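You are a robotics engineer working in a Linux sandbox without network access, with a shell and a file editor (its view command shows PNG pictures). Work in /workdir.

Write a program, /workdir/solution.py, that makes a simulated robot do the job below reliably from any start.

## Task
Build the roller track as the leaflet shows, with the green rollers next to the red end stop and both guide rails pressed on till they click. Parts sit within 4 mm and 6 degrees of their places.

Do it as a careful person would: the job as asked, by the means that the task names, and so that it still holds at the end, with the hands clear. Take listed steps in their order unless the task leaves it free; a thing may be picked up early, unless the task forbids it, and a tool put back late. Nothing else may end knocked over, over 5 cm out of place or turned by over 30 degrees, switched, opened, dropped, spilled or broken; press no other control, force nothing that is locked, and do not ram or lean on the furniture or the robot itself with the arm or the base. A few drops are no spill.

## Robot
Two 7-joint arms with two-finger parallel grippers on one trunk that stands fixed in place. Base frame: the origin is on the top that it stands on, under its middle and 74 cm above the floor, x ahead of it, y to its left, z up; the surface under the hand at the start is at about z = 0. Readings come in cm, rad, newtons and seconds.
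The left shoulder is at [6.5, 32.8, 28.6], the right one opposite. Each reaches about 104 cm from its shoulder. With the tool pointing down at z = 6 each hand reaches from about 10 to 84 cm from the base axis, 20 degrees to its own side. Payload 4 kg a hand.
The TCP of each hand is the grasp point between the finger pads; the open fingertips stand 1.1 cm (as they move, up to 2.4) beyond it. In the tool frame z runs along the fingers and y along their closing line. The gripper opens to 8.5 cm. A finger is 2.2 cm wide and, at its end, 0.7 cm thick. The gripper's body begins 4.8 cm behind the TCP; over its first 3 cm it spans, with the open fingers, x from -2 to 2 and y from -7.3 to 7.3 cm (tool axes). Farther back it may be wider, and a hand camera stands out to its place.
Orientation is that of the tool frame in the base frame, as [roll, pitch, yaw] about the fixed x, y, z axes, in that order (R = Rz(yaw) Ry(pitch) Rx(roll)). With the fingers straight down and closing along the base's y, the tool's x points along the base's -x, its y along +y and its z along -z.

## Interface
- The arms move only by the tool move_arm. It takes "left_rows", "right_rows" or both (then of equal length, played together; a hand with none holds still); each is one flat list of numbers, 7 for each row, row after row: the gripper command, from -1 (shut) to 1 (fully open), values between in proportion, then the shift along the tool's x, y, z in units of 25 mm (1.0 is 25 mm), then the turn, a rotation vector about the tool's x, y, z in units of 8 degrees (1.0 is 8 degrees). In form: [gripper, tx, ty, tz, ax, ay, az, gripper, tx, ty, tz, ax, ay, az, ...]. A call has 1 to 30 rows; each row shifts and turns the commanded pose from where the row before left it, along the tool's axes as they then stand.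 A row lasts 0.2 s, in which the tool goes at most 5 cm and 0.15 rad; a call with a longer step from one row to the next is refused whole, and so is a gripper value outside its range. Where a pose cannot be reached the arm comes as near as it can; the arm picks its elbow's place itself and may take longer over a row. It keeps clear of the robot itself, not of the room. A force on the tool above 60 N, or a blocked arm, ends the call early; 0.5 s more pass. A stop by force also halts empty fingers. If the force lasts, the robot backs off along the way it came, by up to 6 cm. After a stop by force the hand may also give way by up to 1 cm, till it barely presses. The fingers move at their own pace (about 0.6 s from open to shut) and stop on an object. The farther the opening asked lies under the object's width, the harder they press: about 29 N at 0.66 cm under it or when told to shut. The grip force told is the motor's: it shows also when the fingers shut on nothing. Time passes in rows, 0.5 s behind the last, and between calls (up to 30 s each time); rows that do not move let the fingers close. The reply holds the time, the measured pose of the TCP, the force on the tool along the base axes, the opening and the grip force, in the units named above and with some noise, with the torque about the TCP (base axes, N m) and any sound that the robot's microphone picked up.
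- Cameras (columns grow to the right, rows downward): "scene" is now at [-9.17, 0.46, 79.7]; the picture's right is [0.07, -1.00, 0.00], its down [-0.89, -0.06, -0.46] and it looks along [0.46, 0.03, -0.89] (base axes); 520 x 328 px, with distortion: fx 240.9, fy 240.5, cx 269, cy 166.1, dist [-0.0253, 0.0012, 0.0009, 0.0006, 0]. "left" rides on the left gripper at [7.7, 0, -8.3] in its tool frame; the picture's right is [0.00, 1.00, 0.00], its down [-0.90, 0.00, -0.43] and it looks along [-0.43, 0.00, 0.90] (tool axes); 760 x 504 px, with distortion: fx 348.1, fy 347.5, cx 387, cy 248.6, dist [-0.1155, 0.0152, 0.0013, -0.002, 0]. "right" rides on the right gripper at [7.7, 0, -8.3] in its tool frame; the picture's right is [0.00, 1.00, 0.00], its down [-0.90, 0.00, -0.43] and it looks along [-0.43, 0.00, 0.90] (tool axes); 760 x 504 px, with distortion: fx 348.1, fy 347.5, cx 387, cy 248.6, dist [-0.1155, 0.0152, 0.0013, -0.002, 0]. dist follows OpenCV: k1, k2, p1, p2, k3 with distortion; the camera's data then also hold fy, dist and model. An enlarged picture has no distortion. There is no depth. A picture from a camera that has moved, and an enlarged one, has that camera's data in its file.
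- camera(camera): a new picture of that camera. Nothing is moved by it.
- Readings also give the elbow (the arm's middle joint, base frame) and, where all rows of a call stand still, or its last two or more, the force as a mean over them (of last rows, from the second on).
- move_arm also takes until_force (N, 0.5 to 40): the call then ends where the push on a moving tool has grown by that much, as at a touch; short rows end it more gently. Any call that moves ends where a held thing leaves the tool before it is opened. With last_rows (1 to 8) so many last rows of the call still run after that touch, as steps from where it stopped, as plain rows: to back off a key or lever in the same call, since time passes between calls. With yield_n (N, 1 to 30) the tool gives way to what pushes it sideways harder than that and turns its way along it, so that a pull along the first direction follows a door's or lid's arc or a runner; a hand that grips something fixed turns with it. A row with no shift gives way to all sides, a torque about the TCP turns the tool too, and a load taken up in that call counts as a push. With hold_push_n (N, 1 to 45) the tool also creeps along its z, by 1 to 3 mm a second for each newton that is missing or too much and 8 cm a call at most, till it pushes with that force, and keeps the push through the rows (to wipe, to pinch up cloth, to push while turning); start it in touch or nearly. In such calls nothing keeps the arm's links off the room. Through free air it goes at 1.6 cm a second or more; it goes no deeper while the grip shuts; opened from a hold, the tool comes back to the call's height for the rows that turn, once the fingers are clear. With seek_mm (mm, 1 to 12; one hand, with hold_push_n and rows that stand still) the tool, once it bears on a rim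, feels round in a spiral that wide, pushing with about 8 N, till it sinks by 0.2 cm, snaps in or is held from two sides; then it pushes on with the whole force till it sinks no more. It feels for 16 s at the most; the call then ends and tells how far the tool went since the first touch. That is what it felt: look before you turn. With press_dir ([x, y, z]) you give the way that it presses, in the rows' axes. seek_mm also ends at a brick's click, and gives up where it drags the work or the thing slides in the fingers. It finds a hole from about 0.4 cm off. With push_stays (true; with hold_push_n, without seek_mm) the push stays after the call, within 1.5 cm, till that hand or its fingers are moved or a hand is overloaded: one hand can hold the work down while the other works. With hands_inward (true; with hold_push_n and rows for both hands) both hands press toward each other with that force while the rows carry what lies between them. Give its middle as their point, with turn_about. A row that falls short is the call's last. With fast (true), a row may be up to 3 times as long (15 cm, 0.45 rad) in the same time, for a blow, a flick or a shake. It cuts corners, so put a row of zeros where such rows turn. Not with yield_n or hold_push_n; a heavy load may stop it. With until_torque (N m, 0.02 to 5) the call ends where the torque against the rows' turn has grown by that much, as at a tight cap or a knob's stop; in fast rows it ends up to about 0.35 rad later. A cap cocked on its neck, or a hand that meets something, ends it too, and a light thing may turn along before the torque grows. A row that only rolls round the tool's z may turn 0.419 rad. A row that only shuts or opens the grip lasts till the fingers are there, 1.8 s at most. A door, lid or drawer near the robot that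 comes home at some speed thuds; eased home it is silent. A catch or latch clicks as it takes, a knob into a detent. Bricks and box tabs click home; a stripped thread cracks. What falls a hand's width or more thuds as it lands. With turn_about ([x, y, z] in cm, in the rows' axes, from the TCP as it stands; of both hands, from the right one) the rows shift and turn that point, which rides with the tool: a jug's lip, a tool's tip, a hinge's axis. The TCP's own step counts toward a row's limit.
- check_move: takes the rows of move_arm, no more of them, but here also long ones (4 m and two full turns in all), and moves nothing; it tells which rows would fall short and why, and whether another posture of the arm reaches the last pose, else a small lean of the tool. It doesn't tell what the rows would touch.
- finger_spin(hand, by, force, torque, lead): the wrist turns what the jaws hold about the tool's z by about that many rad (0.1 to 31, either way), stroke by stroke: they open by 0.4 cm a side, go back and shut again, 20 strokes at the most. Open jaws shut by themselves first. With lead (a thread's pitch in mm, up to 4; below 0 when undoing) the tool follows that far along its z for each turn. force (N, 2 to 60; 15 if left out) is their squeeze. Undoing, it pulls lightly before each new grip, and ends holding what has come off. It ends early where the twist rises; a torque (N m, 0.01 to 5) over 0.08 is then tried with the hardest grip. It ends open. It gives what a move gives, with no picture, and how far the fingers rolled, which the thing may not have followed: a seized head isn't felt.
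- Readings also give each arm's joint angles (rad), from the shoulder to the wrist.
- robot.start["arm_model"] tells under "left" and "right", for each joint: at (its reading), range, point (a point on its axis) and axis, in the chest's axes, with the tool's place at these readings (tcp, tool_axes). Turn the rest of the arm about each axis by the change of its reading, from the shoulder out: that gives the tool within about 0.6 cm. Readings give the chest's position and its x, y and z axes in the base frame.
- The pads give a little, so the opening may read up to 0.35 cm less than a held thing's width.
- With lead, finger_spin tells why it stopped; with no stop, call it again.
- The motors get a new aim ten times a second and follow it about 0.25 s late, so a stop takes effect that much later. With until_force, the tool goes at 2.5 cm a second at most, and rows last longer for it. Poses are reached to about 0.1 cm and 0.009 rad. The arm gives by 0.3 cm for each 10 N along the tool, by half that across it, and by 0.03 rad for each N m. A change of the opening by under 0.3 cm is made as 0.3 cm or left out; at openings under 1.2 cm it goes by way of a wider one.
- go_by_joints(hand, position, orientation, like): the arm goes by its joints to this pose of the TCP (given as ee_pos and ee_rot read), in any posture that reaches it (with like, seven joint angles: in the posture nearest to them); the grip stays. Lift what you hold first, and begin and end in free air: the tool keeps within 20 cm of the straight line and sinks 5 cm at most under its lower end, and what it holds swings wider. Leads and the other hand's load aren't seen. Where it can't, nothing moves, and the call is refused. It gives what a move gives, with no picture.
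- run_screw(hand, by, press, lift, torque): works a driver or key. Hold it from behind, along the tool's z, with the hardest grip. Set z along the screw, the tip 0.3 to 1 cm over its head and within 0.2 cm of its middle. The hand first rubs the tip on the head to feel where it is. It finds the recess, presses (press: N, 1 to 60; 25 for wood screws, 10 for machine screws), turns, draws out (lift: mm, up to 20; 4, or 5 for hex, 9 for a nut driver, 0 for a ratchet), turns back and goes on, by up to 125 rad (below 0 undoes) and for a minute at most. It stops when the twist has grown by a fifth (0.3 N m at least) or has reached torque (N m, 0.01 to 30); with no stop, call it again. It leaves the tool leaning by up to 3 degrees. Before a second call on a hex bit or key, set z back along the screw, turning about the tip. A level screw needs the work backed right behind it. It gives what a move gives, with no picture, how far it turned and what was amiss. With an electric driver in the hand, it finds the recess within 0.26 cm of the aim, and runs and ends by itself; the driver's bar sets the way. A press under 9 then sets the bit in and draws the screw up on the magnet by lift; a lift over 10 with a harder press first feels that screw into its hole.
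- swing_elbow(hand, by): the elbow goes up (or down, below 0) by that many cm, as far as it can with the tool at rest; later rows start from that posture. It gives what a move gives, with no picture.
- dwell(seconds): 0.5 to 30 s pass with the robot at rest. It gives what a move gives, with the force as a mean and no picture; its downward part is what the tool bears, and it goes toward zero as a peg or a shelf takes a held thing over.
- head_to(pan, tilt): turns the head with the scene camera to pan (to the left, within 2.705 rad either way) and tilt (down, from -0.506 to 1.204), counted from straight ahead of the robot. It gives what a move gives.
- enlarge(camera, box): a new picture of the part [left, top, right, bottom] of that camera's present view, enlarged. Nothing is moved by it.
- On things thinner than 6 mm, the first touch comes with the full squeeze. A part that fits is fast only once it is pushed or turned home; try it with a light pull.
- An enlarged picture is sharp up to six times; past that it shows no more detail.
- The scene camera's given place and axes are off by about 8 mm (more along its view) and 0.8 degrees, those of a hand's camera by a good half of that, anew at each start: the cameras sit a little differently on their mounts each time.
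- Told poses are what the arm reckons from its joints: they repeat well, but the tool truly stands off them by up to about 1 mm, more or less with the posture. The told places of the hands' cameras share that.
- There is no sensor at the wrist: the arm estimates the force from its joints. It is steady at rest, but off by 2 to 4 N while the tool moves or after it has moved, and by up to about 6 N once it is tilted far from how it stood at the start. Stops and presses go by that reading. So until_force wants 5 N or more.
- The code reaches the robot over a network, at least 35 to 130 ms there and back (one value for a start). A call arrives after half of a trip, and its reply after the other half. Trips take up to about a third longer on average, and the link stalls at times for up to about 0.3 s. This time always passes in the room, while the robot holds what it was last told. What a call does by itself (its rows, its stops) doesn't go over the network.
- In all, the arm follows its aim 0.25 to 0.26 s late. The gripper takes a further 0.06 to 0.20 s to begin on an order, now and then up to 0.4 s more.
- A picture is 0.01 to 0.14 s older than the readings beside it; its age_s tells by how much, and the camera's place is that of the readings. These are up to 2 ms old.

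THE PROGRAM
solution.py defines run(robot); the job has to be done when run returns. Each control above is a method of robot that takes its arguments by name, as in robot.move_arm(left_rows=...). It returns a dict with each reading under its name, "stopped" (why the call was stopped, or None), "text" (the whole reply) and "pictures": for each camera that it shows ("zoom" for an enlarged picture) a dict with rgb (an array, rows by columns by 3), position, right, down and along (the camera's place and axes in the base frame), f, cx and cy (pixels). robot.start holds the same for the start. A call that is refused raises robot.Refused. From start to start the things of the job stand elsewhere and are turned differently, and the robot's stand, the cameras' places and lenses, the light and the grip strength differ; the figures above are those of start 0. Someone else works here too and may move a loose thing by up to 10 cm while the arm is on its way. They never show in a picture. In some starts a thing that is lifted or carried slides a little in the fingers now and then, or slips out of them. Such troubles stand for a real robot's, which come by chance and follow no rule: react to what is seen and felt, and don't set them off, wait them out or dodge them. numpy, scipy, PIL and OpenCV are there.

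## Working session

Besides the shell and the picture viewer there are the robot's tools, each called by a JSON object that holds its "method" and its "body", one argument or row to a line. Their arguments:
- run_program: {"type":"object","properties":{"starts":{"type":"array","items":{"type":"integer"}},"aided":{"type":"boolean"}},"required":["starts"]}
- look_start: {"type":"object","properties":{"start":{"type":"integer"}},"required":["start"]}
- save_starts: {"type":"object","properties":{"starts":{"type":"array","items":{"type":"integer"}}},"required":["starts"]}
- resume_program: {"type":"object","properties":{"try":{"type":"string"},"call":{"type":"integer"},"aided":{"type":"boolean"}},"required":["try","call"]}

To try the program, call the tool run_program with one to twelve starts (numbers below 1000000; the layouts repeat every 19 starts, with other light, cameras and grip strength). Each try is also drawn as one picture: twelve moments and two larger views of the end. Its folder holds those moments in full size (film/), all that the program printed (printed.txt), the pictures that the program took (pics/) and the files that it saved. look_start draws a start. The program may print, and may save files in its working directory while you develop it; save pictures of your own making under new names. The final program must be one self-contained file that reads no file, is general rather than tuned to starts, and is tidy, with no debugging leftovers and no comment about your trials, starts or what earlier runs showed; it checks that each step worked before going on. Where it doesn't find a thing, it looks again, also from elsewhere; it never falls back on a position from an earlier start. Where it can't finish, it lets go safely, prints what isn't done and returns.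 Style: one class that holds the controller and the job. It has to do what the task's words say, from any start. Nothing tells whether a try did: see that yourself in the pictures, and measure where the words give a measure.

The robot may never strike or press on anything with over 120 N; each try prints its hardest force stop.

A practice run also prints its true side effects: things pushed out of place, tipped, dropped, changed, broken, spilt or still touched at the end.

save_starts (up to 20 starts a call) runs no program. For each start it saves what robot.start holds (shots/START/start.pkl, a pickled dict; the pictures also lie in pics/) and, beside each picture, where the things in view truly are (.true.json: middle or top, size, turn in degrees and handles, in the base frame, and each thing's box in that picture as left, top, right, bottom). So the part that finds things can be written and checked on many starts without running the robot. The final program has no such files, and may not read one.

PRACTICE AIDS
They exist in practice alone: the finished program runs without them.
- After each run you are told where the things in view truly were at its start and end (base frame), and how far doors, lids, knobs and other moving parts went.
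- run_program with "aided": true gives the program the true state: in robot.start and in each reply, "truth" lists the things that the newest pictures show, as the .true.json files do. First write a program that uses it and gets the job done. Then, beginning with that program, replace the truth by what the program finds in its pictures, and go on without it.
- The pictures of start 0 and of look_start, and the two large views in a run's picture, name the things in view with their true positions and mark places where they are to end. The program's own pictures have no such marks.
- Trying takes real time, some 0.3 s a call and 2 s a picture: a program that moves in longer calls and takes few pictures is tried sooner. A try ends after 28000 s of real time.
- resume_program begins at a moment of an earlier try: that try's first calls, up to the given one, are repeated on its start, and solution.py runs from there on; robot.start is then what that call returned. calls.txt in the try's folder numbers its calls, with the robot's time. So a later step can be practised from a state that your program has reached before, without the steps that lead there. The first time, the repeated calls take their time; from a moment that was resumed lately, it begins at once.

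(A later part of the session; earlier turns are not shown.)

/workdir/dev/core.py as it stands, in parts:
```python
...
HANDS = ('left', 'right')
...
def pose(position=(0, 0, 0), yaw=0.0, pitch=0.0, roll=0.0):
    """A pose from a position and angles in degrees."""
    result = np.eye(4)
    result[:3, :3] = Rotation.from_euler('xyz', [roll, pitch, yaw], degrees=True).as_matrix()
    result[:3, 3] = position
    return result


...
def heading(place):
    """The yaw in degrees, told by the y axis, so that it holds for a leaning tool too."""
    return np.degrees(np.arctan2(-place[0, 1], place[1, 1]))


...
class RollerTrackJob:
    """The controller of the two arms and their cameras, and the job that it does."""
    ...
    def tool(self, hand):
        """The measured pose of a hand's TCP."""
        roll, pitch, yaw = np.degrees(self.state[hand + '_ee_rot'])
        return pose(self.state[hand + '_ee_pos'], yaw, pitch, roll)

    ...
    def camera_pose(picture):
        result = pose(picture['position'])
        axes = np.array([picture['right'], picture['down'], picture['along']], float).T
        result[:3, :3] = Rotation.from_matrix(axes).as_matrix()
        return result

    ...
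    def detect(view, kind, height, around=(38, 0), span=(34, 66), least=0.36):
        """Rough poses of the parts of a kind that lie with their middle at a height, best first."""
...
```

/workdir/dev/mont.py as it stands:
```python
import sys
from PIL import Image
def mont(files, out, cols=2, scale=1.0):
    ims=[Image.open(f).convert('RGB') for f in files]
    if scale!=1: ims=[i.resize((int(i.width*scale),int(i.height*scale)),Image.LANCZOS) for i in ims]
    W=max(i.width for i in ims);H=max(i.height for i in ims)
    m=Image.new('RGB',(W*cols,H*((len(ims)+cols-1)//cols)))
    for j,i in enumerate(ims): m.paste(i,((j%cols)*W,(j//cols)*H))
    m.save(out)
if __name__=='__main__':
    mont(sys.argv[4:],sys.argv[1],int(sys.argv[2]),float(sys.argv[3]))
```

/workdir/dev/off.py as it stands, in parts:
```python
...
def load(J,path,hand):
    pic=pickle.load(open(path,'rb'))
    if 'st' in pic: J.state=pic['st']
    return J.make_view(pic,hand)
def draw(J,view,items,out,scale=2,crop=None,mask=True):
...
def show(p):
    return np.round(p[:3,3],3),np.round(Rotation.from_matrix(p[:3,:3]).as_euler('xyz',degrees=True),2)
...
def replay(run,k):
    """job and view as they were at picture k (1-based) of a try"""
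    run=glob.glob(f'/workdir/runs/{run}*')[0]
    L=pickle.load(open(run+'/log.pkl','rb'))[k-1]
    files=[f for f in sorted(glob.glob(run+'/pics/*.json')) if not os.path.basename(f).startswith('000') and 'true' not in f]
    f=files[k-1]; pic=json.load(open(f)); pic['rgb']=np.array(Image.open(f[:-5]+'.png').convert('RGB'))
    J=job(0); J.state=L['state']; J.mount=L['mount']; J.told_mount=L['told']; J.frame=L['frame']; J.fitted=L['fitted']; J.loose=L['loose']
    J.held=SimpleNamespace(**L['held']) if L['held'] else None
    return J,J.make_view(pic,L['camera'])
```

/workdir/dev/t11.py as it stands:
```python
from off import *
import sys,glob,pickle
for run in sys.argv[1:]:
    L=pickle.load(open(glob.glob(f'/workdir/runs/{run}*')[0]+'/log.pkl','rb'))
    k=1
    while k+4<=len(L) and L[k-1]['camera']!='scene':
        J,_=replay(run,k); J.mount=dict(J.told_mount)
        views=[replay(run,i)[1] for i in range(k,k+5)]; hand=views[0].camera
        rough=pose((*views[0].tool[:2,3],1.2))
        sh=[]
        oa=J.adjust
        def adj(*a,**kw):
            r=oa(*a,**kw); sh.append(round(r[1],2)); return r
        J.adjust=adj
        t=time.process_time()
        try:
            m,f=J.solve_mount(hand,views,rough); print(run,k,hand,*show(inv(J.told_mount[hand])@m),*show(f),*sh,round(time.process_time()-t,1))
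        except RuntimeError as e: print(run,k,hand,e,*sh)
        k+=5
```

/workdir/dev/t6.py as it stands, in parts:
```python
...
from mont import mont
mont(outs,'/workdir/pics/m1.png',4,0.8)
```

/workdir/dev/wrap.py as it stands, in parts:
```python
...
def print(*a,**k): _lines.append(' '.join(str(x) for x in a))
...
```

{"method": "run_program", "body": {
  "starts": [1,3,6,7,8,9,10,11],
  "aided": true
}}

```text
start 1: the program ran to its end; ended at 520 s after 329 calls; force stops 0; side effects: none; picture: runs/014_start1/film.png
truly, at the start (base frame, cm): steel roller middle [32.5, 35.0, 2.6], turned 0.0 degrees; steel roller middle [44.5, 35.0, 2.6], turned 0.0 degrees; steel roller middle [32.5, -29.5, 2.6], turned 0.0 degrees; steel roller middle [44.5, -29.5, 2.6], turned 0.0 degrees; green brake roller middle [38.5, 35.0, 2.6], turned 0.0 degrees; green brake roller middle [38.5, -29.5, 2.6], turned 0.0 degrees; end stop middle [26.5, 35.0, 3.7], turned 0.0 degrees; guide rail middle [31.4, -14.1, 2.3], turned -178.0 degrees; guide rail middle [33.5, -18.9, 2.3], turned 0.0 degrees; brown work board middle [32.5, 5.0, 0.9], turned -90.0 degrees; leaflet middle [59.9, 8.0, 13.3], turned -90.0 degrees; track frame middle [32.5, 15.0, 4.1], turned 0.0 degrees; bundle of card pads middle [60.6, 57.0, 1.4], turned -87.0 degrees
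truly, at the end (base frame, cm): steel roller middle [30.2, 15.0, 4.6], turned 0.0 degrees; steel roller middle [25.8, 15.1, 4.6], turned 0.0 degrees; steel roller middle [34.7, 15.0, 4.6], turned 0.0 degrees; steel roller middle [21.4, 14.9, 4.6], turned 0.0 degrees; green brake roller middle [43.5, 15.2, 4.6], turned 0.0 degrees; green brake roller middle [39.0, 15.1, 4.6], turned 0.0 degrees; end stop middle [46.9, 15.1, 6.7], turned 0.0 degrees; guide rail middle [32.4, 21.9, 6.7], turned -180.0 degrees; guide rail middle [32.5, 8.1, 6.7], turned 0.0 degrees; orange t-shirt middle [59.7, -34.8, 4.0], its own corners (two of the hem, then the upper outer ends) [[55.3, -35.4, 0.6], [59.8, -35.5, 0.5], [65.2, -42.5, 0.5], [58.4, -23.7, 0.5]], the middle of its top edge [64.4, -33.2, 0.6], 19% lying open; white clothes tub middle [59.9, -34.0, 3.8], turned -90.0 degrees; bundle of card pads middle [60.6, 57.0, 1.4], turned -87.0 degrees; track frame middle [32.5, 15.0, 4.1], turned 0.0 degrees; leaflet middle [59.9, 8.0, 13.3], turned -90.0 degrees
Setback: the fingers do not get round the steel roller
The roller track is built.
calls 329 pics 83 t 519.8 cpu 91 maxelb 35.7

start 3: the program ran to its end; ended at 444 s after 279 calls; force stops 0; side effects: none; picture: runs/014_start3/film.png
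truly, at the start (base frame, cm): steel roller middle [32.5, 35.0, 2.6], turned 0.0 degrees; steel roller middle [44.5, 35.0, 2.6], turned 0.0 degrees; steel roller middle [32.5, -29.5, 2.6], turned 0.0 degrees; steel roller middle [44.5, -29.5, 2.6], turned 0.0 degrees; green brake roller middle [38.8, 32.2, 2.6], turned -9.0 degrees; green brake roller middle [38.5, -29.5, 2.6], turned 0.0 degrees; end stop middle [26.5, 35.0, 3.7], turned 0.0 degrees; guide rail middle [33.5, -14.5, 2.3], turned 0.0 degrees; guide rail middle [33.5, -18.9, 2.3], turned 0.0 degrees; brown work board middle [32.5, 5.0, 0.9], turned -90.0 degrees; track frame middle [32.5, 15.0, 4.1], turned 0.0 degrees; leaflet middle [59.9, 8.0, 13.3], turned -90.0 degrees
truly, at the end (base frame, cm): steel roller middle [34.7, 14.9, 4.6], turned 0.0 degrees; steel roller middle [30.2, 14.8, 4.6], turned 0.0 degrees; steel roller middle [25.9, 14.9, 4.6], turned 0.0 degrees; steel roller middle [21.4, 14.9, 4.6], turned 0.0 degrees; green brake roller middle [39.1, 14.8, 4.6], turned 0.0 degrees; green brake roller middle [43.4, 14.9, 4.6], turned 0.0 degrees; end stop middle [46.7, 15.0, 6.7], turned 1.0 degrees; guide rail middle [33.5, -14.5, 2.3], turned 0.0 degrees; guide rail middle [33.5, -18.9, 2.3], turned 0.0 degrees; orange t-shirt middle [59.7, -34.8, 4.0], its own corners (two of the hem, then the upper outer ends) [[55.3, -35.4, 0.6], [59.8, -35.5, 0.5], [65.2, -42.5, 0.5], [58.4, -23.7, 0.5]], the middle of its top edge [64.4, -33.2, 0.6], 19% lying open; white clothes tub middle [59.9, -34.0, 3.8], turned -90.0 degrees; bundle of card pads middle [60.6, 57.0, 1.4], turned -87.0 degrees; track frame middle [32.5, 14.9, 4.1], turned 0.0 degrees; leaflet middle [59.9, 8.0, 13.3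], turned -90.0 degrees
Setback: the left camera does not measure the frame well
Stopping: no loose guide rail is to be found
Not done: guide rail of step 8, guide rail of step 9
calls 279 pics 78 t 443.5 cpu 71 maxelb 35.8

start 6: the program ran to its end; ended at 460 s after 283 calls; force stops 0; side effects: none; picture: runs/014_start6/film.png
truly, at the start (base frame, cm): steel roller middle [32.5, 35.0, 2.6], turned 0.0 degrees; steel roller middle [44.5, 35.0, 2.6], turned 0.0 degrees; steel roller middle [32.5, -29.5, 2.6], turned 0.0 degrees; steel roller middle [44.5, -29.5, 2.6], turned 0.0 degrees; green brake roller middle [38.5, 32.4, 2.6], turned 3.0 degrees; green brake roller middle [38.5, -29.5, 2.6], turned 0.0 degrees; end stop middle [26.5, 35.0, 3.7], turned 0.0 degrees; guide rail middle [33.5, -14.5, 2.3], turned 0.0 degrees; guide rail middle [33.5, -18.9, 2.3], turned 0.0 degrees; brown work board middle [32.5, 5.0, 0.9], turned -90.0 degrees; leaflet middle [59.9, 8.0, 13.3], turned -90.0 degrees; track frame middle [32.5, 15.0, 4.1], turned 0.0 degrees; bundle of card pads middle [60.6, 57.0, 1.4], turned -87.0 degrees
truly, at the end (base frame, cm): steel roller middle [34.7, 15.0, 4.6], turned 0.0 degrees; steel roller middle [30.2, 14.9, 4.6], turned 0.0 degrees; steel roller middle [25.9, 15.0, 4.6], turned 0.0 degrees; steel roller middle [21.5, 14.9, 4.6], turned 0.0 degrees; green brake roller middle [39.1, 14.9, 4.6], turned 0.0 degrees; green brake roller middle [43.5, 14.9, 4.6], turned 0.0 degrees; end stop middle [46.7, 15.0, 6.7], turned 0.0 degrees; guide rail middle [32.5, 8.0, 6.7], turned 0.0 degrees; guide rail middle [32.5, 21.8, 6.7], turned 0.0 degrees; orange t-shirt middle [60.1, -30.0, 4.0], its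 own corners (two of the hem, then the upper outer ends) [[55.7, -30.5, 0.6], [60.2, -30.8, 0.5], [65.4, -37.9, 0.5], [59.1, -19.0, 0.5]], the middle of its top edge [64.8, -28.6, 0.6], 19% lying open; bundle of card pads middle [60.6, 57.0, 1.4], turned -87.0 degrees; white clothes tub middle [60.3, -29.3, 3.8], turned -92.0 degrees; track frame middle [32.5, 14.9, 4.1], turned 0.0 degrees; leaflet middle [59.9, 8.0, 13.3], turned -90.0 degrees
The roller track is built.
calls 283 pics 70 t 460.0 cpu 51 maxelb 36.71

start 7: the program ran to its end; ended at 441 s after 284 calls; force stops 0; side effects: none; picture: runs/014_start7/film.png
truly, at the start (base frame, cm): steel roller middle [32.5, 35.0, 2.6], turned 0.0 degrees; steel roller middle [44.5, 35.0, 2.6], turned 0.0 degrees; steel roller middle [32.5, -29.5, 2.6], turned 0.0 degrees; steel roller middle [44.6, -33.7, 2.6], turned 180.0 degrees; green brake roller middle [38.5, 35.0, 2.6], turned 0.0 degrees; green brake roller middle [38.5, -29.5, 2.6], turned 0.0 degrees; end stop middle [26.5, 35.0, 3.7], turned 0.0 degrees; guide rail middle [33.5, -14.5, 2.3], turned 0.0 degrees; guide rail middle [33.5, -18.9, 2.3], turned 0.0 degrees; brown work board middle [32.5, 5.0, 0.9], turned -90.0 degrees; track frame middle [32.5, 15.0, 4.1], turned 0.0 degrees; leaflet middle [59.9, 8.0, 13.3], turned -90.0 degrees; bundle of card pads middle [60.6, 57.0, 1.4], turned -87.0 degrees
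truly, at the end (base frame, cm): steel roller middle [34.7, 14.9, 4.6], turned 0.0 degrees; steel roller middle [30.3, 14.9, 4.6], turned 0.0 degrees; steel roller middle [25.9, 15.0, 4.6], turned 0.0 degrees; steel roller middle [21.6, 15.0, 4.6], turned 180.0 degrees; green brake roller middle [39.1, 14.9, 4.6], turned 0.0 degrees; green brake roller middle [43.5, 14.9, 4.6], turned 0.0 degrees; end stop middle [46.9, 15.0, 6.7], turned 0.0 degrees; guide rail middle [32.5, 8.1, 6.7], turned 0.0 degrees; guide rail middle [32.5, 21.9, 6.7], turned 0.0 degrees; orange t-shirt middle [59.7, -34.8, 4.0], its own corners (two of the hem, then the upper outer ends) [[55.3, -35.4, 0.6], [59.8, -35.5, 0.5], [65.2, -42.5, 0.5], [58.4, -23.7, 0.5]], the middle of its top edge [64.4, -33.2, 0.6], 19% lying open; white clothes tub middle [59.9, -34.0, 3.8], turned -90.0 degrees; bundle of card pads middle [60.6, 57.0, 1.4], turned -87.0 degrees; track frame middle [32.5, 15.0, 4.1], turned 0.0 degrees; leaflet middle [59.9, 8.0, 13.3], turned -90.0 degrees
Setback: the guide rail is not where it was
The roller track is built.
calls 284 pics 75 t 440.8 cpu 54 maxelb 35.98

start 8: the program ran to its end; ended at 551 s after 358 calls; force stops 0; side effects: none; picture: runs/014_start8/film.png
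truly, at the start (base frame, cm): steel roller middle [32.5, 30.0, 2.6], turned 0.0 degrees; steel roller middle [44.5, 30.0, 2.6], turned 0.0 degrees; steel roller middle [32.5, -34.5, 2.6], turned 0.0 degrees; steel roller middle [44.5, -34.5, 2.6], turned 0.0 degrees; green brake roller middle [38.5, 30.0, 2.6], turned 0.0 degrees; green brake roller middle [38.5, -34.5, 2.6], turned 0.0 degrees; end stop middle [26.5, 30.0, 3.7], turned 0.0 degrees; guide rail middle [33.5, -19.5, 2.3], turned 0.0 degrees; guide rail middle [33.5, -23.9, 2.3], turned 0.0 degrees; leaflet middle [59.9, 3.0, 13.3], turned -90.0 degrees; brown work board middle [32.5, 0.0, 0.9], turned -90.0 degrees; track frame middle [32.5, 10.0, 4.1], turned 0.0 degrees; bundle of card pads middle [60.6, 52.0, 1.4], turned -87.0 degrees; orange t-shirt middle [59.7, -39.8, 4.0], its own corners (two of the hem, then the upper outer ends) [[55.3, -40.4, 0.6], [59.8, -40.5, 0.5], [65.2, -47.5, 0.5], [58.4, -28.7, 0.5]], the middle of its top edge [64.4, -38.2, 0.6], 19% lying open; white clothes tub middle [59.9, -39.0, 3.8], turned -90.0 degrees
truly, at the end (base frame, cm): steel roller middle [30.2, 10.0, 4.6], turned 0.0 degrees; steel roller middle [25.9, 10.0, 4.6], turned 0.0 degrees; steel roller middle [21.4, 10.0, 4.6], turned 0.0 degrees; steel roller middle [34.7, 10.0, 4.6], turned 0.0 degrees; green brake roller middle [43.5, 10.1, 4.6], turned 0.0 degrees; green brake roller middle [39.0, 10.0, 4.6], turned 0.0 degrees; end stop middle [46.7, 9.9, 6.7], turned 0.0 degrees; guide rail middle [32.5, 16.8, 6.7], turned 0.0 degrees; guide rail middle [32.5, 3.0, 6.7], turned 0.0 degrees; orange t-shirt middle [59.7, -39.8, 4.0], its own corners (two of the hem, then the upper outer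 ends) [[55.3, -40.4, 0.6], [59.8, -40.5, 0.5], [65.2, -47.5, 0.5], [58.4, -28.7, 0.5]], the middle of its top edge [64.4, -38.2, 0.6], 19% lying open; white clothes tub middle [59.9, -39.0, 3.8], turned -90.0 degrees; bundle of card pads middle [60.6, 52.0, 1.4], turned -87.0 degrees; track frame middle [32.5, 9.9, 4.1], turned 0.0 degrees
Setback: the right hand was stopped: stopped in row 2 (right hand): the held thing left the tool; the commande
the steel roller is not in the fingers
Setback: the left hand was stopped: stopped in row 3 (left hand): the held thing left the tool; the commanded 
the guide rail is not in the fingers
The roller track is built.
calls 358 pics 87 t 551.2 cpu 78 maxelb 35.9

start 9: the program ran to its end; ended at 338 s after 182 calls; force stops 0; side effects: none; picture: runs/014_start9/film.png
truly, at the start (base frame, cm): steel roller middle [32.5, 35.0, 2.6], turned 0.0 degrees; steel roller middle [44.5, 35.0, 2.6], turned 0.0 degrees; steel roller middle [32.5, -29.5, 2.6], turned 0.0 degrees; steel roller middle [44.5, -29.5, 2.6], turned 0.0 degrees; green brake roller middle [38.5, 35.0, 2.6], turned 0.0 degrees; green brake roller middle [38.5, -29.5, 2.6], turned 0.0 degrees; end stop middle [26.5, 35.0, 3.7], turned 0.0 degrees; guide rail middle [33.5, -14.5, 2.3], turned 0.0 degrees; guide rail middle [33.5, -18.9, 2.3], turned 0.0 degrees; bundle of card pads middle [60.6, 57.0, 1.4], turned -87.0 degrees; brown work board middle [32.5, 5.0, 0.9], turned -90.0 degrees; leaflet middle [59.9, 8.0, 13.3], turned -90.0 degrees; track frame middle [32.5, 15.0, 4.1], turned 0.0 degrees
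truly, at the end (base frame, cm): steel roller middle [21.5, 15.0, 4.6], turned 0.0 degrees; steel roller middle [44.5, 35.5, 2.6], turned 0.0 degrees; steel roller middle [32.5, -29.5, 2.6], turned 0.0 degrees; steel roller middle [25.8, 15.1, 4.6], turned 0.0 degrees; green brake roller middle [38.5, 35.0, 2.6], turned 0.0 degrees; green brake roller middle [38.5, -29.5, 2.6], turned 0.0 degrees; end stop middle [26.5, 35.0, 3.7], turned 0.0 degrees; guide rail middle [33.5, -14.5, 2.3], turned 0.0 degrees; guide rail middle [33.5, -18.9, 2.3], turned 0.0 degrees; orange t-shirt middle [59.7, -34.8, 4.0], its own corners (two of the hem, then the upper outer ends) [[55.3, -35.4, 0.6], [59.8, -35.5, 0.5], [65.2, -42.5, 0.5], [58.4, -23.7, 0.5]], the middle of its top edge [64.4, -33.2, 0.6], 19% lying open; white clothes tub middle [59.9, -34.0, 3.8], turned -90.0 degrees; bundle of card pads middle [60.6, 57.0, 1.4], turned -87.0 degrees; track frame middle [32.4, 15.0, 4.1], turned 0.0 degrees; leaflet middle [59.9, 8.0, 13.3], turned -90.0 degrees
Setback: the right hand was stopped: stopped in row 2 (right hand): the held thing left the tool; the commande
the steel roller is not in the fingers
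Setback: the left hand was stopped: stopped (left hand): the held thing left the tool; the commanded pose is n
the steel roller is not in the fingers
Setback: it is not clear how the steel roller sits in the fingers
Setback: the left hand was stopped: stopped in row 2 (left hand): the held thing left the tool; the commanded 
the steel roller is not in the fingers
Stopping: the left hand was stopped: stopped in row 1 (left hand): the held thing left the tool; the commanded
Not done: steel roller of step 3, steel roller of step 4, green roller of step 5, green roller of step 6, end 
calls 182 pics 45 t 337.8 cpu 60 maxelb 36.8

start 10: the program ran to its end; ended at 455 s after 278 calls; force stops 0; side effects: none; picture: runs/014_start10/film.png
truly, at the start (base frame, cm): steel roller middle [32.5, 35.0, 2.6], turned 0.0 degrees; steel roller middle [44.5, 35.0, 2.6], turned 0.0 degrees; steel roller middle [32.5, -29.5, 2.6], turned 0.0 degrees; steel roller middle [44.5, -29.5, 2.6], turned 0.0 degrees; green brake roller middle [38.5, 35.0, 2.6], turned 0.0 degrees; green brake roller middle [38.5, -29.5, 2.6], turned 0.0 degrees; end stop middle [26.5, 35.0, 3.7], turned 0.0 degrees; guide rail middle [33.5, -14.5, 2.3], turned 0.0 degrees; guide rail middle [33.5, -18.9, 2.3], turned 0.0 degrees; bundle of card pads middle [60.6, 57.0, 1.4], turned -87.0 degrees; brown work board middle [32.5, 5.0, 0.9], turned -90.0 degrees; leaflet middle [59.9, 8.0, 13.3], turned -90.0 degrees; track frame middle [32.5, 15.0, 4.1], turned 0.0 degrees
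truly, at the end (base frame, cm): steel roller middle [30.3, 14.9, 4.6], turned 0.0 degrees; steel roller middle [25.9, 14.9, 4.6], turned 0.0 degrees; steel roller middle [34.7, 14.9, 4.6], turned 0.0 degrees; steel roller middle [21.5, 14.9, 4.6], turned 0.0 degrees; green brake roller middle [43.5, 14.9, 4.6], turned 0.0 degrees; green brake roller middle [39.1, 14.9, 4.6], turned 0.0 degrees; end stop middle [46.8, 15.0, 6.7], turned 1.0 degrees; guide rail middle [32.5, 21.8, 6.7], turned 0.0 degrees; guide rail middle [32.5, 8.0, 6.7], turned 0.0 degrees; orange t-shirt middle [59.7, -34.8, 4.0], its own corners (two of the hem, then the upper outer ends) [[55.3, -35.4, 0.6], [59.8, -35.5, 0.5], [65.2, -42.5, 0.5], [58.4, -23.7, 0.5]], the middle of its top edge [64.4, -33.2, 0.6], 19% lying open; white clothes tub middle [59.9, -34.0, 3.8], turned -90.0 degrees; bundle of card pads middle [60.6, 57.0, 1.4], turned -87.0 degrees; track frame middle [32.5, 14.9, 4.1], turned 0.0 degrees; leaflet middle [59.9, 8.0, 13.3], turned -90.0 degrees
The roller track is built.
calls 278 pics 71 t 454.5 cpu 57 maxelb 46.3

start 11: the program ran to its end; ended at 490 s after 308 calls; force stops 0; side effects: none; picture: runs/014_start11/film.png
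truly, at the start (base frame, cm): steel roller middle [32.5, 35.0, 2.6], turned 0.0 degrees; steel roller middle [44.5, 35.0, 2.6], turned 0.0 degrees; steel roller middle [32.5, -29.5, 2.6], turned 0.0 degrees; steel roller middle [44.5, -29.5, 2.6], turned 0.0 degrees; green brake roller middle [38.5, 35.0, 2.6], turned 0.0 degrees; green brake roller middle [38.5, -29.5, 2.6], turned 0.0 degrees; end stop middle [26.5, 35.0, 3.7], turned 0.0 degrees; guide rail middle [33.5, -14.5, 2.3], turned 0.0 degrees; guide rail middle [33.5, -18.9, 2.3], turned 0.0 degrees; brown work board middle [32.5, 5.0, 0.9], turned -90.0 degrees; track frame middle [32.5, 15.0, 4.1], turned 0.0 degrees; leaflet middle [59.9, 8.0, 13.3], turned -90.0 degrees; bundle of card pads middle [60.6, 57.0, 1.4], turned -87.0 degrees
truly, at the end (base frame, cm): steel roller middle [34.6, 15.1, 4.6], turned 0.0 degrees; steel roller middle [30.3, 14.9, 4.6], turned 0.0 degrees; steel roller middle [25.9, 15.1, 4.6], turned 0.0 degrees; steel roller middle [21.4, 15.0, 4.6], turned 0.0 degrees; green brake roller middle [39.1, 14.9, 4.6], turned 0.0 degrees; green brake roller middle [43.4, 15.1, 4.6], turned 0.0 degrees; end stop middle [46.7, 15.0, 6.7], turned 0.0 degrees; guide rail middle [32.5, 8.0, 6.7], turned 0.0 degrees; guide rail middle [32.4, 21.8, 6.7], turned 0.0 degrees; orange t-shirt middle [59.7, -34.8, 4.0], its own corners (two of the hem, then the upper outer ends) [[55.3, -35.4, 0.6], [59.8, -35.5, 0.5], [65.2, -42.5, 0.5], [58.4, -23.7, 0.5]], the middle of its top edge [64.4, -33.2, 0.6], 19% lying open; white clothes tub middle [59.9, -34.0, 3.8], turned -90.0 degrees; bundle of card pads middle [60.6, 57.0, 1.4], turned -87.0 degrees; track frame middle [32.5,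 14.9, 4.1], turned 0.0 degrees; leaflet middle [59.9, 8.0, 13.3], turned -90.0 degrees
Setback: the right hand was stopped: stopped (right hand): the held thing left the tool; the commanded pose is
the green roller is not in the fingers
Setback: the right hand was stopped: stopped in row 3 (right hand): the held thing left the tool; the commande
the guide rail is not in the fingers
The roller track is built.
calls 308 pics 76 t 489.6 cpu 55 maxelb 35.77
```

```bash
cd /workdir; cat > dev/ev.sh <<'E'
# ev.sh run pattern before after
grep -v "loose \[" /workdir/runs/$1/log.txt | sed -e 's/ j=\[[^]]*\]//' -e 's/ frame (.*//' -e 's/the commanded pose is.*//' | grep -B$3 -A$4 -- "$2" | cut -c1-${5:-165}
E
sh dev/ev.sh 014_start9 "^Setback\|^Stopping" 7 14 | grep -v "NO$" | head -150
```

```text
  [49] t=130.3 move_arm right (44.48 -29.54 11.58 | -0.0 0.1 -89.6) F[1.6, 0.6, 0.8] o=8.53 g=0.2
  [51] PIC 15 right (44.61 -29.54 11.60 | -0.0 0.1 -89.6)
      steel (44.55 -29.59 2.60 | 0.0 -0.0 -89.8) share 0.80 col 1.00 ok
  [53] t=136.3 move_arm right (44.52 -29.57 4.09 | -0.0 0.1 -89.6) F[1.3, 1.4, 0.2] o=4.24 g=0.1
  [54] PIC 16 right (44.62 -29.57 4.09 | -0.0 0.1 -89.6)
      steel (44.53 -29.57 2.59 | 0.0 -0.0 -89.8) share 0.91 col 1.00 ok
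  [56] t=138.9 move_arm right (44.51 -29.56 10.66 | 0.1 0.1 -89.8) F[2.4, 1.3, -0.6] o=0.0 g=29.6 stopped in row 2 (right hand): the held thing left the tool; 
Setback: the right hand was stopped: stopped in row 2 (right hand): the held thing left the tool; 
the steel roller is not in the fingers
STEP 0 steel t 139.9
  take left steel (44.56 35.14 2.60 | 0.0 0.0 -90.2) grip (0.00 0.00 1.50 | 0.0 15.0 0.0) open 4.199999999999999 cost 10.4
  [59] t=142.8 go_by_joints right (42.24 -36.78 22.03 | 0.0 0.1 -89.8) F[1.0, 0.0, -0.9] o=0.0 g=30.0
  [60] t=144.2 go_by_joints right (39.97 -44.07 26.00 | 0.1 0.1 -89.8) F[1.4, 1.2, -1.8] o=0.0 g=29.8
  [61] t=149.8 go_by_joints left (42.29 39.52 20.53 | -0.1 7.5 180.0) F[0.2, -1.5, -1.3] o=8.53 g=0.0
  [62] t=156.8 go_by_joints left (44.54 35.14 14.98 | 0.2 14.8 -90.2) F[1.3, -0.7, 0.5] o=8.53 g=0.0
  [63] t=158.8 move_arm left (44.55 35.13 11.59 | 0.2 14.8 -90.2) F[0.2, -1.5, -0.7] o=8.53 g=0.1
      TRUTH steel roller (44.5, -29.6, 2.6) 0 21 (2.7, 14.8, 2.7)
  [65] PIC 17 left (44.43 35.26 11.57 | 0.0 14.7 -90.2)
      steel (44.55 35.03 2.58 | 0.0 0.0 -90.1) share 0.84 col 1.00 ok
  [67] t=164.7 move_arm left (44.53 35.00 4.10 | 0.2 14.8 -90.2) F[1.6, -0.6, 0.4] o=4.16 g=0.2
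  [68] PIC 18 left (44.47 35.14 4.10 | 0.0 14.7 -90.2)
      steel (44.60 35.04 2.58 | 0.0 -0.0 -90.1) share 0.68 col 1.00 ok
  [71] t=168.3 go_by_joints left (44.53 34.98 10.72 | 0.2 14.8 -90.2) F[1.0, -0.5, -0.2] o=0.0 g=29.3 stopped (left hand): the held thing left the tool; 
Setback: the left hand was stopped: stopped (left hand): the held thing left the tool; 
the steel roller is not in the fingers
STEP 0 steel t 169.3
  take left steel (32.92 35.15 2.61 | -0.0 -0.0 90.9) grip (0.00 0.00 1.50 | 0.0 -15.0 0.0) open 4.199999999999999 cost 12.2
  [73] t=176.1 go_by_joints left (38.69 35.04 14.95 | 0.0 -0.2 -179.7) F[0.5, 0.0, 0.4] o=0.0 g=30.2
  [74] t=179.7 go_by_joints left (32.92 35.18 14.98 | 0.1 -15.0 90.9) F[1.5, 0.7, -1.9] o=0.0 g=30.0
  [75] t=181.7 move_arm left (32.91 35.16 11.61 | 0.1 -15.0 91.0) F[1.4, -1.0, 0.3] o=0.0 g=30.2
      TRUTH steel roller (44.6, 35.4, 2.6) 0 5 (2.7, 14.8, 2.7)
  [77] PIC 19 left (33.06 35.16 11.60 | 0.0 -15.1 90.9)
      steel (32.52 35.07 2.59 | 0.0 -0.0 89.8) share 0.89 col 0.91 ok
  [81] t=189.2 move_arm left (32.56 35.09 4.09 | 0.1 -15.0 89.9) F[0.5, 1.2, -0.3] o=4.16 g=0.1
  [82] PIC 20 left (32.73 35.12 4.07 | 0.1 -15.1 89.9)
      steel (32.55 35.09 2.60 | 0.0 0.1 89.8) share 0.78 col 0.96 ok
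  [85] t=193.4 go_by_joints left (27.00 25.14 10.58 | 0.2 -15.0 89.9) F[2.0, 0.6, -1.7] o=2.72 g=38.9
  [86] t=195.1 go_by_joints left (21.62 15.16 10.58 | 0.1 -15.0 90.0) F[1.6, 1.3, -3.1] o=2.72 g=39.2
      TRUTH steel roller (21.6, 15.1, 8.8) 0 4 (2.7, 14.8, 2.7)
  [87] PIC 21 left (21.79 15.18 10.54 | 0.1 -15.1 89.9)
Setback: it is not clear how the steel roller sits in the fingers
  [89] t=198.3 go_by_joints left (27.07 25.19 14.96 | 0.1 -15.0 90.0) F[-0.5, 0.4, -2.2] o=2.72 g=39.0
  [90] t=200.2 go_by_joints left (32.51 35.11 15.06 | 0.1 -15.0 90.0) F[2.2, 0.5, -1.9] o=2.72 g=39.0
  [91] t=206.0 move_arm left (32.48 35.20 5.40 | 0.1 -15.0 90.0) F[-0.1, 1.7, -2.0] o=2.72 g=38.7 TOUCH
STEP 0 steel t 208.5
  take left steel (32.55 35.09 2.60 | 0.0 0.1 89.8) grip (0.00 0.00 1.50 | 0.0 -15.0 0.0) open 4.199999999999999 cost 12.4
  [94] t=209.6 go_by_joints left (32.59 35.12 15.01 | 0.2 -15.0 90.0) F[-0.7, 0.2, 0.1] o=3.48 g=0.1
  [95] t=211.5 move_arm left (32.52 35.09 11.60 | 0.2 -15.0 90.0) F[-0.1, -1.7, -0.2] o=3.48 g=0.1
  [97] PIC 22 left (32.69 35.09 11.61 | 0.1 -15.2 89.9)
      steel (32.50 35.28 2.60 | 0.0 0.0 89.8) share 0.89 col 0.93 ok
  [99] t=217.5 move_arm left (32.49 35.25 4.14 | 0.3 -15.0 89.9) F[2.5, -0.6, -0.3] o=4.16 g=0.1
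  [100] PIC 23 left (32.66 35.27 4.14 | 0.2 -15.1 89.9)
      steel (32.51 35.28 2.62 | 0.0 0.1 89.8) share 0.78 col 0.95 ok
  [103] t=221.9 go_by_joints left (27.08 25.18 10.61 | 0.1 -14.9 89.8) F[1.1, 0.8, -3.4] o=2.72 g=39.0
  [104] t=223.6 go_by_joints left (21.65 15.08 10.58 | 0.4 -15.2 90.2) F[0.9, 1.2, -1.2] o=2.72 g=39.0
--
  [172] t=325.3 move_arm left (44.65 35.58 11.56 | -0.1 -0.2 90.1) F[1.8, 0.2, -0.4] o=3.48 g=0.1
  [174] PIC 44 left (44.82 35.64 11.55 | -0.2 -0.3 90.0)
      steel (44.65 35.58 2.60 | 0.0 -0.0 89.8) share 0.74 col 1.00 ok
  [176] t=331.1 move_arm left (44.70 35.57 4.08 | -0.1 -0.2 90.1) F[0.7, -1.9, -0.4] o=4.16 g=0.0
  [177] PIC 45 left (44.87 35.60 4.08 | -0.2 -0.3 90.0)
      steel (44.65 35.56 2.63 | 0.0 -0.0 89.8) share 0.78 col 1.00 ok
  [179] t=334.4 move_arm left (44.66 35.59 10.60 | -0.0 -0.2 89.7) F[0.5, -0.7, -2.8] o=0.0 g=28.2 stopped in row 2 (left hand): the held thing left the tool; 
Setback: the left hand was stopped: stopped in row 2 (left hand): the held thing left the tool; 
the steel roller is not in the fingers
  [180] t=335.2 move_arm left (44.71 35.60 12.40 | -0.1 -0.2 89.6) F[0.8, -0.6, -0.1] o=0.0 g=28.9 stopped in row 1 (left hand): the held thing left the tool; 
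Stopping: the left hand was stopped: stopped in row 1 (left hand): the held thing left the tool; 
  [182] t=337.8 go_by_joints left (39.94 44.07 26.05 | 0.0 -0.1 90.1) F[0.2, -0.6, -1.3] o=0.0 g=28.2
Not done: steel roller of step 3, steel roller of step 4, green roller of step 5, green roller of step 6, end stop of step 7, guide rail of step 8, guide rail of ste
calls 182 pics 45 t 337.8 cpu 60 maxelb 36.8
```

```bash
cd /workdir; for r in 014_start8 014_start11; do sh dev/ev.sh $r "^Setback" 5 22 | grep  "TRUTH\|left the tool\|ok$\|take\|--"; done; grep -h "left the tool" runs/014_start11/log.txt | head -2 | cut -c1-600
```

```text
      steel (44.54 -34.50 2.61 | 0.0 -0.0 -90.2) share 0.82 col 0.99 ok
      steel (44.53 -34.50 2.61 | 0.0 -0.0 -90.2) share 0.87 col 1.00 ok
  [65] t=144.1 move_arm right (44.57 -34.47 10.61 | -0.0 -0.0 -90.1) F[-0.1, -1.4, -0.5] o=0.0 g=22.8 stopped in row 2 (right hand): the held thing left the tool; 
Setback: the right hand was stopped: stopped in row 2 (right hand): the held thing left the tool; 
  take right steel (32.53 -34.52 2.61 | -0.0 -0.0 -90.2) grip (0.00 0.00 1.50 | 0.0 -0.0 0.0) open 4.199999999999999 cost 5.5
      TRUTH steel roller (44.5, -34.5, 2.6) 0 32 (2.7, 14.8, 2.7)
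      steel (32.55 -34.49 2.59 | -0.0 -0.0 -90.2) share 0.73 col 0.97 ok
      steel (32.53 -34.47 2.59 | -0.0 0.0 -90.2) share 0.98 col 0.98 ok
      TRUTH steel roller (21.6, 10.0, 9.0) 0 0 (2.7, 14.8, 2.7)
      TRUTH steel roller (21.7, 10.0, 7.9) 0 0 (2.7, 14.8, 2.7)
--
      rail (33.49 -23.79 2.29 | 0.0 -0.1 0.1) share 1.00 col 0.99 ok
      rail (33.46 -23.78 2.29 | 0.0 -0.2 0.1) share 0.91 col 0.98 ok
  [240] t=397.6 move_arm left (27.78 -23.79 13.11 | 0.1 0.0 0.1) F[0.0, 0.9, -0.1] o=0.0 g=22.8 stopped in row 3 (left hand): the held thing left the tool; 
Setback: the left hand was stopped: stopped in row 3 (left hand): the held thing left the tool; 
      rail (33.48 -23.94 2.28 | -0.1 -0.0 0.2) share 0.96 col 1.00 ok
      rail (33.56 -19.50 2.27 | 0.1 0.0 179.8) share 1.00 col 0.85 ok
  take right rail (33.56 -19.50 2.27 | -0.1 -0.0 -0.2) grip (-5.80 0.00 2.00 | 0.0 12.0 0.0) open 2.8 cost 7.2
      rail (33.53 -19.54 2.28 | -0.1 -0.0 -0.2) share 1.00 col 0.95 ok
      rail (33.55 -19.56 2.26 | -0.1 -0.1 -0.2) share 1.00 col 0.92 ok
      green (38.49 -29.49 2.58 | -0.0 0.0 -90.3) share 0.94 col 1.00 ok
  [173] t=293.3 go_by_joints right (41.81 0.18 10.79 | -0.0 -0.2 -90.6) F[-0.2, 0.0, -0.1] o=0.0 g=25.1 stopped (right hand): the held thing left the tool; 
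Setback: the right hand was stopped: stopped (right hand): the held thing left the tool; 
      TRUTH green brake roller (41.8, -0.1, 2.6) -1.0 1 (2.7, 14.8, 2.7)
      green (41.81 -0.05 2.64 | -0.0 0.0 88.9) share 0.87 col 1.00 ok
      rail (33.46 -14.41 2.31 | -0.1 -0.0 -0.5) share 0.97 col 0.46 ok
  take right green (41.81 -0.05 2.64 | 0.0 -0.0 -91.1) grip (0.00 0.00 1.50 | 0.0 -0.0 0.0) open 4.199999999999999 cost -1.9
      green (41.81 -0.02 2.60 | -0.0 0.0 -91.0) share 0.94 col 1.00 ok
      green (41.77 -0.02 2.61 | -0.0 0.1 -91.0) share 1.00 col 0.87 ok
--
      rail (33.50 -14.48 2.33 | -0.1 -0.0 -0.3) share 0.91 col 0.99 ok
      rail (33.50 -14.50 2.33 | -0.1 -0.1 -0.3) share 0.82 col 0.98 ok
  [235] t=379.8 move_arm right (27.75 -14.49 13.18 | 0.1 -0.2 -0.4) F[0.0, 1.3, -0.8] o=0.0 g=23.6 stopped in row 3 (right hand): the held thing left the tool; 
Setback: the right hand was stopped: stopped in row 3 (right hand): the held thing left the tool; 
  take right rail (33.56 -18.81 2.26 | 0.0 -0.1 -0.3) grip (-5.80 0.00 2.00 | 0.0 12.0 0.0) open 2.8 cost 6.9
      TRUTH guide rail (31.8, -14.6, 2.3) 0 0 (30.6, 1.4, 2.2)
      rail (33.51 -18.91 2.29 | 0.0 -0.0 -0.4) share 0.95 col 0.99 ok
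      rail (33.50 -18.91 2.29 | 0.0 -0.1 -0.3) share 0.95 col 0.98 ok
      TRUTH guide rail (32.4, 22.0, 11.1) 0 0 (30.6, 1.4, 2.2)
      TRUTH guide rail (32.5, 21.9, 8.6) 0 1 (30.6, 1.4, 2.2)
  [173] t=293.3 go_by_joints right (41.81 0.18 10.79 | -0.0 -0.2 -90.6) F[-0.2, 0.0, -0.1] o=0.0 g=25.1 j=[42, 36, 0, 94, 0, 49, 46] stopped (right hand): the held thing left the tool; the commanded pose is now the measured one
Setback: the right hand was stopped: stopped (right hand): the held thing left the tool; the commanded pose is now the measured one
```

```bash
cd /workdir/dev; sh ev.sh 014_start1 "^Setback" 5 0; sh ev.sh 014_start3 "PIC\|rail (" 0 0 | grep -B1 "rail (" | head -30; grep -n "PIC" ../runs/014_start3/log.txt | sed -n 16,21p | cut -c1-100; cat > t10.py <<'E'
from off import *
from mont import mont
outs=[]
J,v=replay('014_start9',21)
draw(J,v,[('steel',v.tool@J.held.place)],'/tmp/a0.png',1,mask=False)
J,v=replay('014_start3',18)
draw(J,v,[],'/tmp/a1.png',1,mask=False)
cv2.imwrite('/tmp/a2.png',v.colour['rail']*255)
J,v=replay('014_start3',1)
draw(J,v,[],'/tmp/a3.png',1,mask=False)
mont([f'/tmp/a{i}.png' for i in range(4)],'/workdir/pics/m1.png',2,0.9)
E
OMP_NUM_THREADS=1 python3 t10.py; OMP_NUM_THREADS=1 python3 t11.py 014_start3 | cut -c1-200
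```

```text
  [106] PIC 30 left (32.37 35.16 11.61 | 0.1 -14.9 90.2)
      steel (32.43 35.05 2.59 | 0.0 0.0 90.0) share 0.84 col 0.98 ok
  [108] t=214.2 move_arm left (32.40 35.05 4.19 | 0.1 -15.0 90.1) F[1.2, 0.9, 2.9] o=4.24 g=0.0 TOUCH
  [109] PIC 31 left (32.44 35.11 4.22 | 0.2 -14.9 90.2)
      steel (32.42 35.04 2.62 | 0.0 0.1 90.1) share 0.78 col 0.99 ok
Setback: the fingers do not get round the steel roller
      TRUTH guide rail (33.5, -14.5, 2.3) 0 0 (30.6, 1.4, 2.2)
      TRUTH guide rail (33.5, -18.9, 2.3) 0 0 (30.6, 1.4, 2.2)
--
--
      rail (33.49 -18.93 2.28 | 0.1 0.0 -179.7) share 0.98 col 0.15 NO
--
--
      rail (33.52 -18.93 2.30 | -0.1 -0.0 0.3) share 0.98 col 0.29 NO
      rail (33.50 -14.52 2.29 | -0.1 -0.0 0.3) share 0.98 col 0.07 NO
--
  [231] PIC 65 right (32.47 -17.66 21.04 | 0.2 -0.1 -90.2)
      rail (33.50 -18.94 2.30 | 0.1 0.0 -179.7) share 0.96 col 0.13 NO
--
  [233] PIC 66 right (32.48 -13.48 21.00 | 0.2 -0.2 -90.1)
      rail (33.52 -18.94 2.31 | -0.0 0.0 0.3) share 0.98 col 0.25 NO
      rail (33.49 -14.53 2.29 | -0.1 -0.0 0.3) share 0.98 col 0.08 NO
--
  [250] PIC 70 right (35.97 -12.04 21.01 | 0.2 0.0 -90.2)
      rail (33.54 -18.98 2.30 | -0.2 0.0 0.3) share 0.98 col 0.32 NO
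      rail (33.51 -14.57 2.28 | 0.1 0.0 -179.7) share 0.98 col 0.16 NO
--
  [272] PIC 76 right (23.99 -12.02 21.04 | 0.2 0.1 -90.2)
      rail (33.56 -18.88 2.32 | -0.1 -0.0 0.3) share 1.00 col 0.25 NO
63:  [49] PIC 16 scene 
65:  [51] PIC 17 left (39.95 34.93 20.92 | 0.0 0.1 90.0)
74:  [55] PIC 18 right (39.95 -27.86 21.02 | 0.2 -0.0 -89.9)
81:  [57] PIC 19 right (32.46 -17.66 20.99 | 0.3 0.0 -89.9)
90:  [59] PIC 20 right (32.41 -13.53 21.00 | 0.2 -0.0 -89.9)
102:  [64] PIC 21 right (44.50 -29.43 11.62 | 0.2 0.1 -89.4)
014_start3 1 left [-0.173 -0.006 -0.902] [-0.48  0.29  0.02] [32.616 14.851  1.2  ] [ 0.07 -0.17  0.36] 0.82 0.83 0.81 0.76 0.81 0.75 0.83 0.8 0.71 4.6
014_start3 6 left [-0.224  0.002 -0.905] [-0.48  0.41  0.02] [32.607 14.859  1.2  ] [ 0.02 -0.15  0.41] 0.26 0.82 0.79 0.73 0.81 0.73 0.81 0.79 0.71 4.5
014_start3 11 right [-0.278 -0.024  0.678] [-0.12 -0.65 -0.52] [32.518 14.998  1.2  ] [-0.1  -0.12  0.35] 0.77 0.15 0.79 0.72 0.69 0.6 0.65 0.72 0.8 4.3[ WARN:0@1.130] global loadsave.cpp:1063 imwrite_ Unsupported depth image for selected encoder is fallbacked to CV_8U.
```

View /workdir/pics/m1.png

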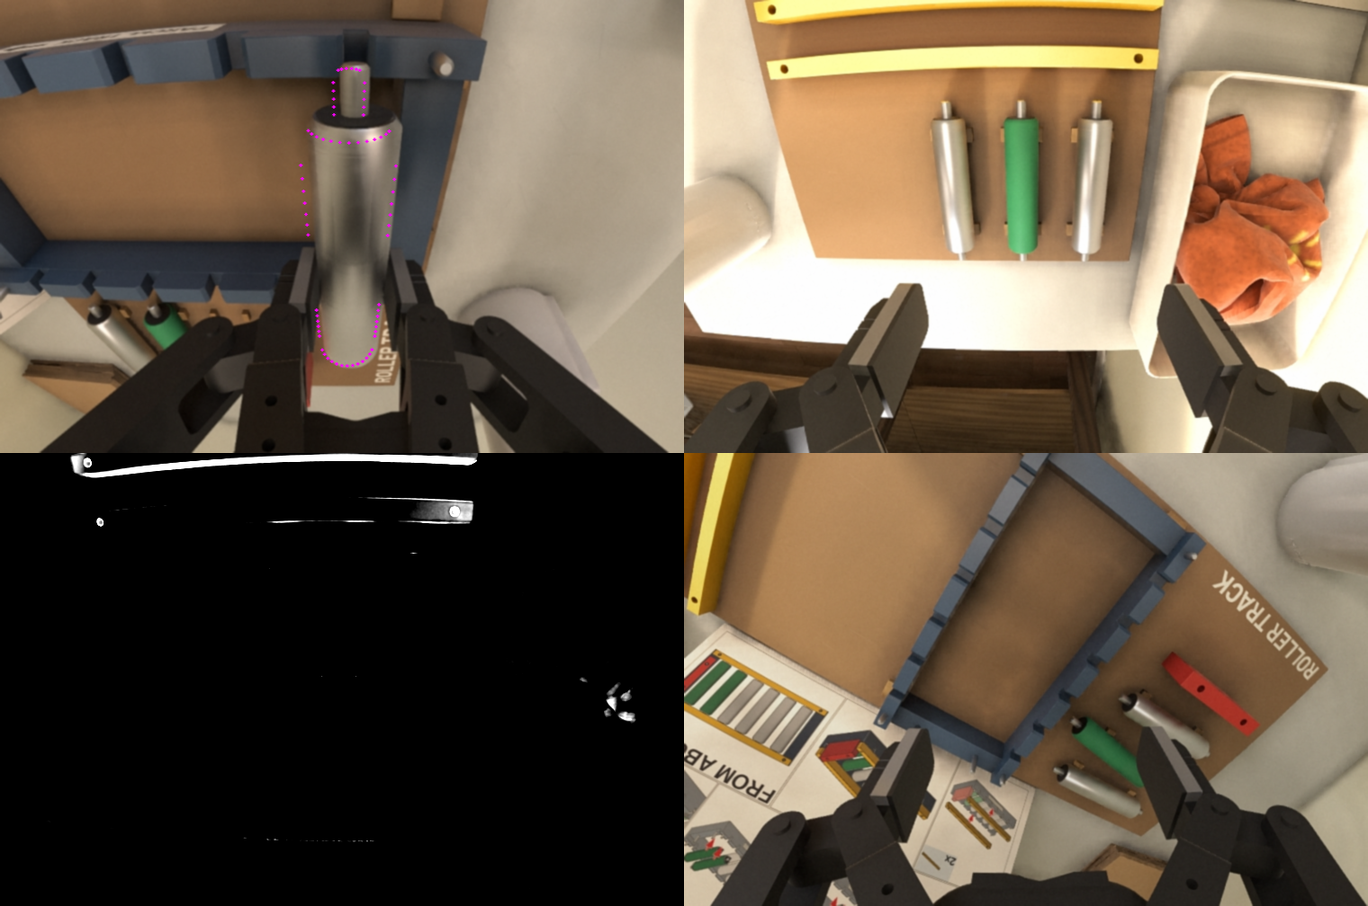

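```bash
cd /workdir/dev; cat > t13.py <<'E'
from off import *
import sys,glob,pickle,json,os
for run in ('014_start9','012','014_start3'):
    d=glob.glob(f'/workdir/runs/{run}*')[0]
    L=pickle.load(open(d+'/log.pkl','rb'))
    files=[f for f in sorted(glob.glob(d+'/pics/*.json')) if not os.path.basename(f).startswith('000') and 'true' not in f]
    for hand in HANDS:
        ms=[]
        for l,f in zip(L,files):
            if l['camera']!=hand: continue
            pic=json.load(open(f)); r,p,y=np.degrees(l['state'][hand+'_ee_rot'])
            m=inv(pose(l['state'][hand+'_ee_pos'],y,p,r))@RollerTrackJob.camera_pose(pic)
            ms.append(np.r_[m[:3,3],Rotation.from_matrix(m[:3,:3]).as_euler('xyz',degrees=True)])
        ms=np.array(ms); t=L[0]['told'][hand]
        print(run,hand,'told',*show(t),'mean',np.round(ms.mean(0),3),'sd',np.round(ms.std(0),3))
print(json.load(open(files[3])))
for run,ks in (('014_start3',(1,5,6,10,11,15)),('012',(6,10))):
  for k in ks:
    J,v=replay(run,k); J.mount=dict(J.told_mount); v.pose=v.tool@J.mount[v.camera]
    print(run,k,[(np.round(p[:2,3],1).tolist(),round(heading(p))) for p in J.detect(v,'frame',4.2,v.tool[:2,3],(10,10),0.1)])
E
OMP_NUM_THREADS=1 python3 t13.py; sed -n 1,12p ../runs/014_start3/calls.txt | cut -c1-200
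```

```text
014_start9 left told [ 7.614  0.113 -8.205] [-25.38   0.1   89.91] mean [ 7.6360e+00 -3.5000e-02 -8.1840e+00 -2.5491e+01  3.1000e-02  8.9928e+01] sd [0.063 0.044 0.022 0.039 0.059 0.034]
014_start9 right told [ 7.63  -0.059 -8.28 ] [-2.544e+01 -1.000e-02  8.990e+01] mean [ 7.6470e+00  4.4000e-02 -8.2860e+00 -2.5466e+01 -3.8000e-02  8.9923e+01] sd [0.04  0.042 0.019 0.056 0.058 0.053]
012 left told [ 7.66 -0.04 -8.27] [-25.44  -0.09  89.97] mean [ 7.7360e+00 -2.2000e-02 -8.2310e+00 -2.5473e+01  4.8000e-02  9.0017e+01] sd [0.027 0.037 0.02  0.046 0.045 0.029]
012 right told [ 7.76  -0.037 -8.29 ] [-2.546e+01  3.000e-02  9.001e+01] mean [ 7.6920e+00 -3.7000e-02 -8.2870e+00 -2.5480e+01 -3.1000e-02  8.9986e+01] sd [0.03  0.027 0.023 0.057 0.043 0.031]
014_start3 left told [ 7.68  -0.098 -8.24 ] [-2.566e+01 -5.000e-02  8.999e+01] mean [ 7.7530e+00 -1.0000e-03 -8.2220e+00 -2.5432e+01 -9.3000e-02  9.0017e+01] sd [0.043 0.044 0.017 0.056 0.074 0.037]
014_start3 right told [ 7.72   0.022 -8.28 ] [-2.557e+01 -8.000e-02  8.998e+01] mean [ 7.6930e+00 -4.7000e-02 -8.2900e+00 -2.5534e+01  1.0200e-01  8.9999e+01] sd [0.022 0.03  0.018 0.065 0.046 0.06 ]
{'position': [37.4, 19.63, 23.37], 'right': [0.5645, -0.8254, 0.005], 'down': [-0.7456, -0.5073, 0.4321], 'along': [-0.3541, -0.2476, -0.9018], 'f': 348.1, 'cx': 387.0, 'cy': 248.6, 'fy': 347.5, 'dist': [-0.1155, 0.0152, 0.0013, -0.002, 0], 'model': 'radial', 'age_s': 0.086}
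014_start3 1 [([29.9, 14.8], 2), ([35.0, 5.8], 88)]
014_start3 5 [([29.5, 14.7], 0)]
014_start3 6 [([29.3, 14.9], 0)]
014_start3 10 [([29.6, 14.7], 0)]
014_start3 11 [([30.3, 15.5], 178)]
014_start3 15 [([29.3, 14.0], 0)]
012 6 [([29.7, 14.9], 0)]
012 10 [([29.6, 14.9], 0)]
1 1.8 s swing_elbow
2 5.8 s go_by_joints
3 6.7 s swing_elbow
4 8.1 s go_by_joints
5 10.6 s go_by_joints
6 12.4 s go_by_joints
7 14.2 s go_by_joints
8 15.6 s go_by_joints
9 17.0 s go_by_joints
10 17.1 s camera
11 18.7 s go_by_joints
12 18.8 s camera
```

```bash
cd /workdir; cat > solution.py <<'E'
import numpy as np
from scipy.spatial.transform import Rotation as R
from numpy.linalg import inv
def T(st,h):
    m=np.eye(4); m[:3,:3]=R.from_euler('xyz',st[h+'_ee_rot']).as_matrix(); m[:3,3]=st[h+'_ee_pos']; return m
def C(p):
    m=np.eye(4); m[:3,:3]=R.from_matrix(np.array([p['right'],p['down'],p['along']]).T).as_matrix(); m[:3,3]=p['position']; return m
def s(m): return np.round(np.r_[m[:3,3],R.from_matrix(m[:3,:3]).as_euler('xyz',degrees=True)],2).tolist()
def run(robot):
    h='left'; st=robot.start
    print('start',s(inv(T(st,h))@C(st['pictures'][h])))
    for rows in ([1,0,0,0,0,0,0],[1,0,0,1,0,0,0]*3,[1,1,0,0,0,0,1]*3,[1,0,1,0,0,0,-1]*3):
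        m=robot.move_arm(left_rows=rows); print('move',m['left_ee_pos'],m['left_ee_rot'],list(m.get('pictures',{})))
        for i in range(3):
            st=robot.camera(camera=h); print('  cam',st.get('left_ee_pos'),st['pictures'][h]['position'],s(inv(T(st,h))@C(st['pictures'][h])) if 'left_ee_pos' in st else list(st))
E
```

```text
(no output)
```

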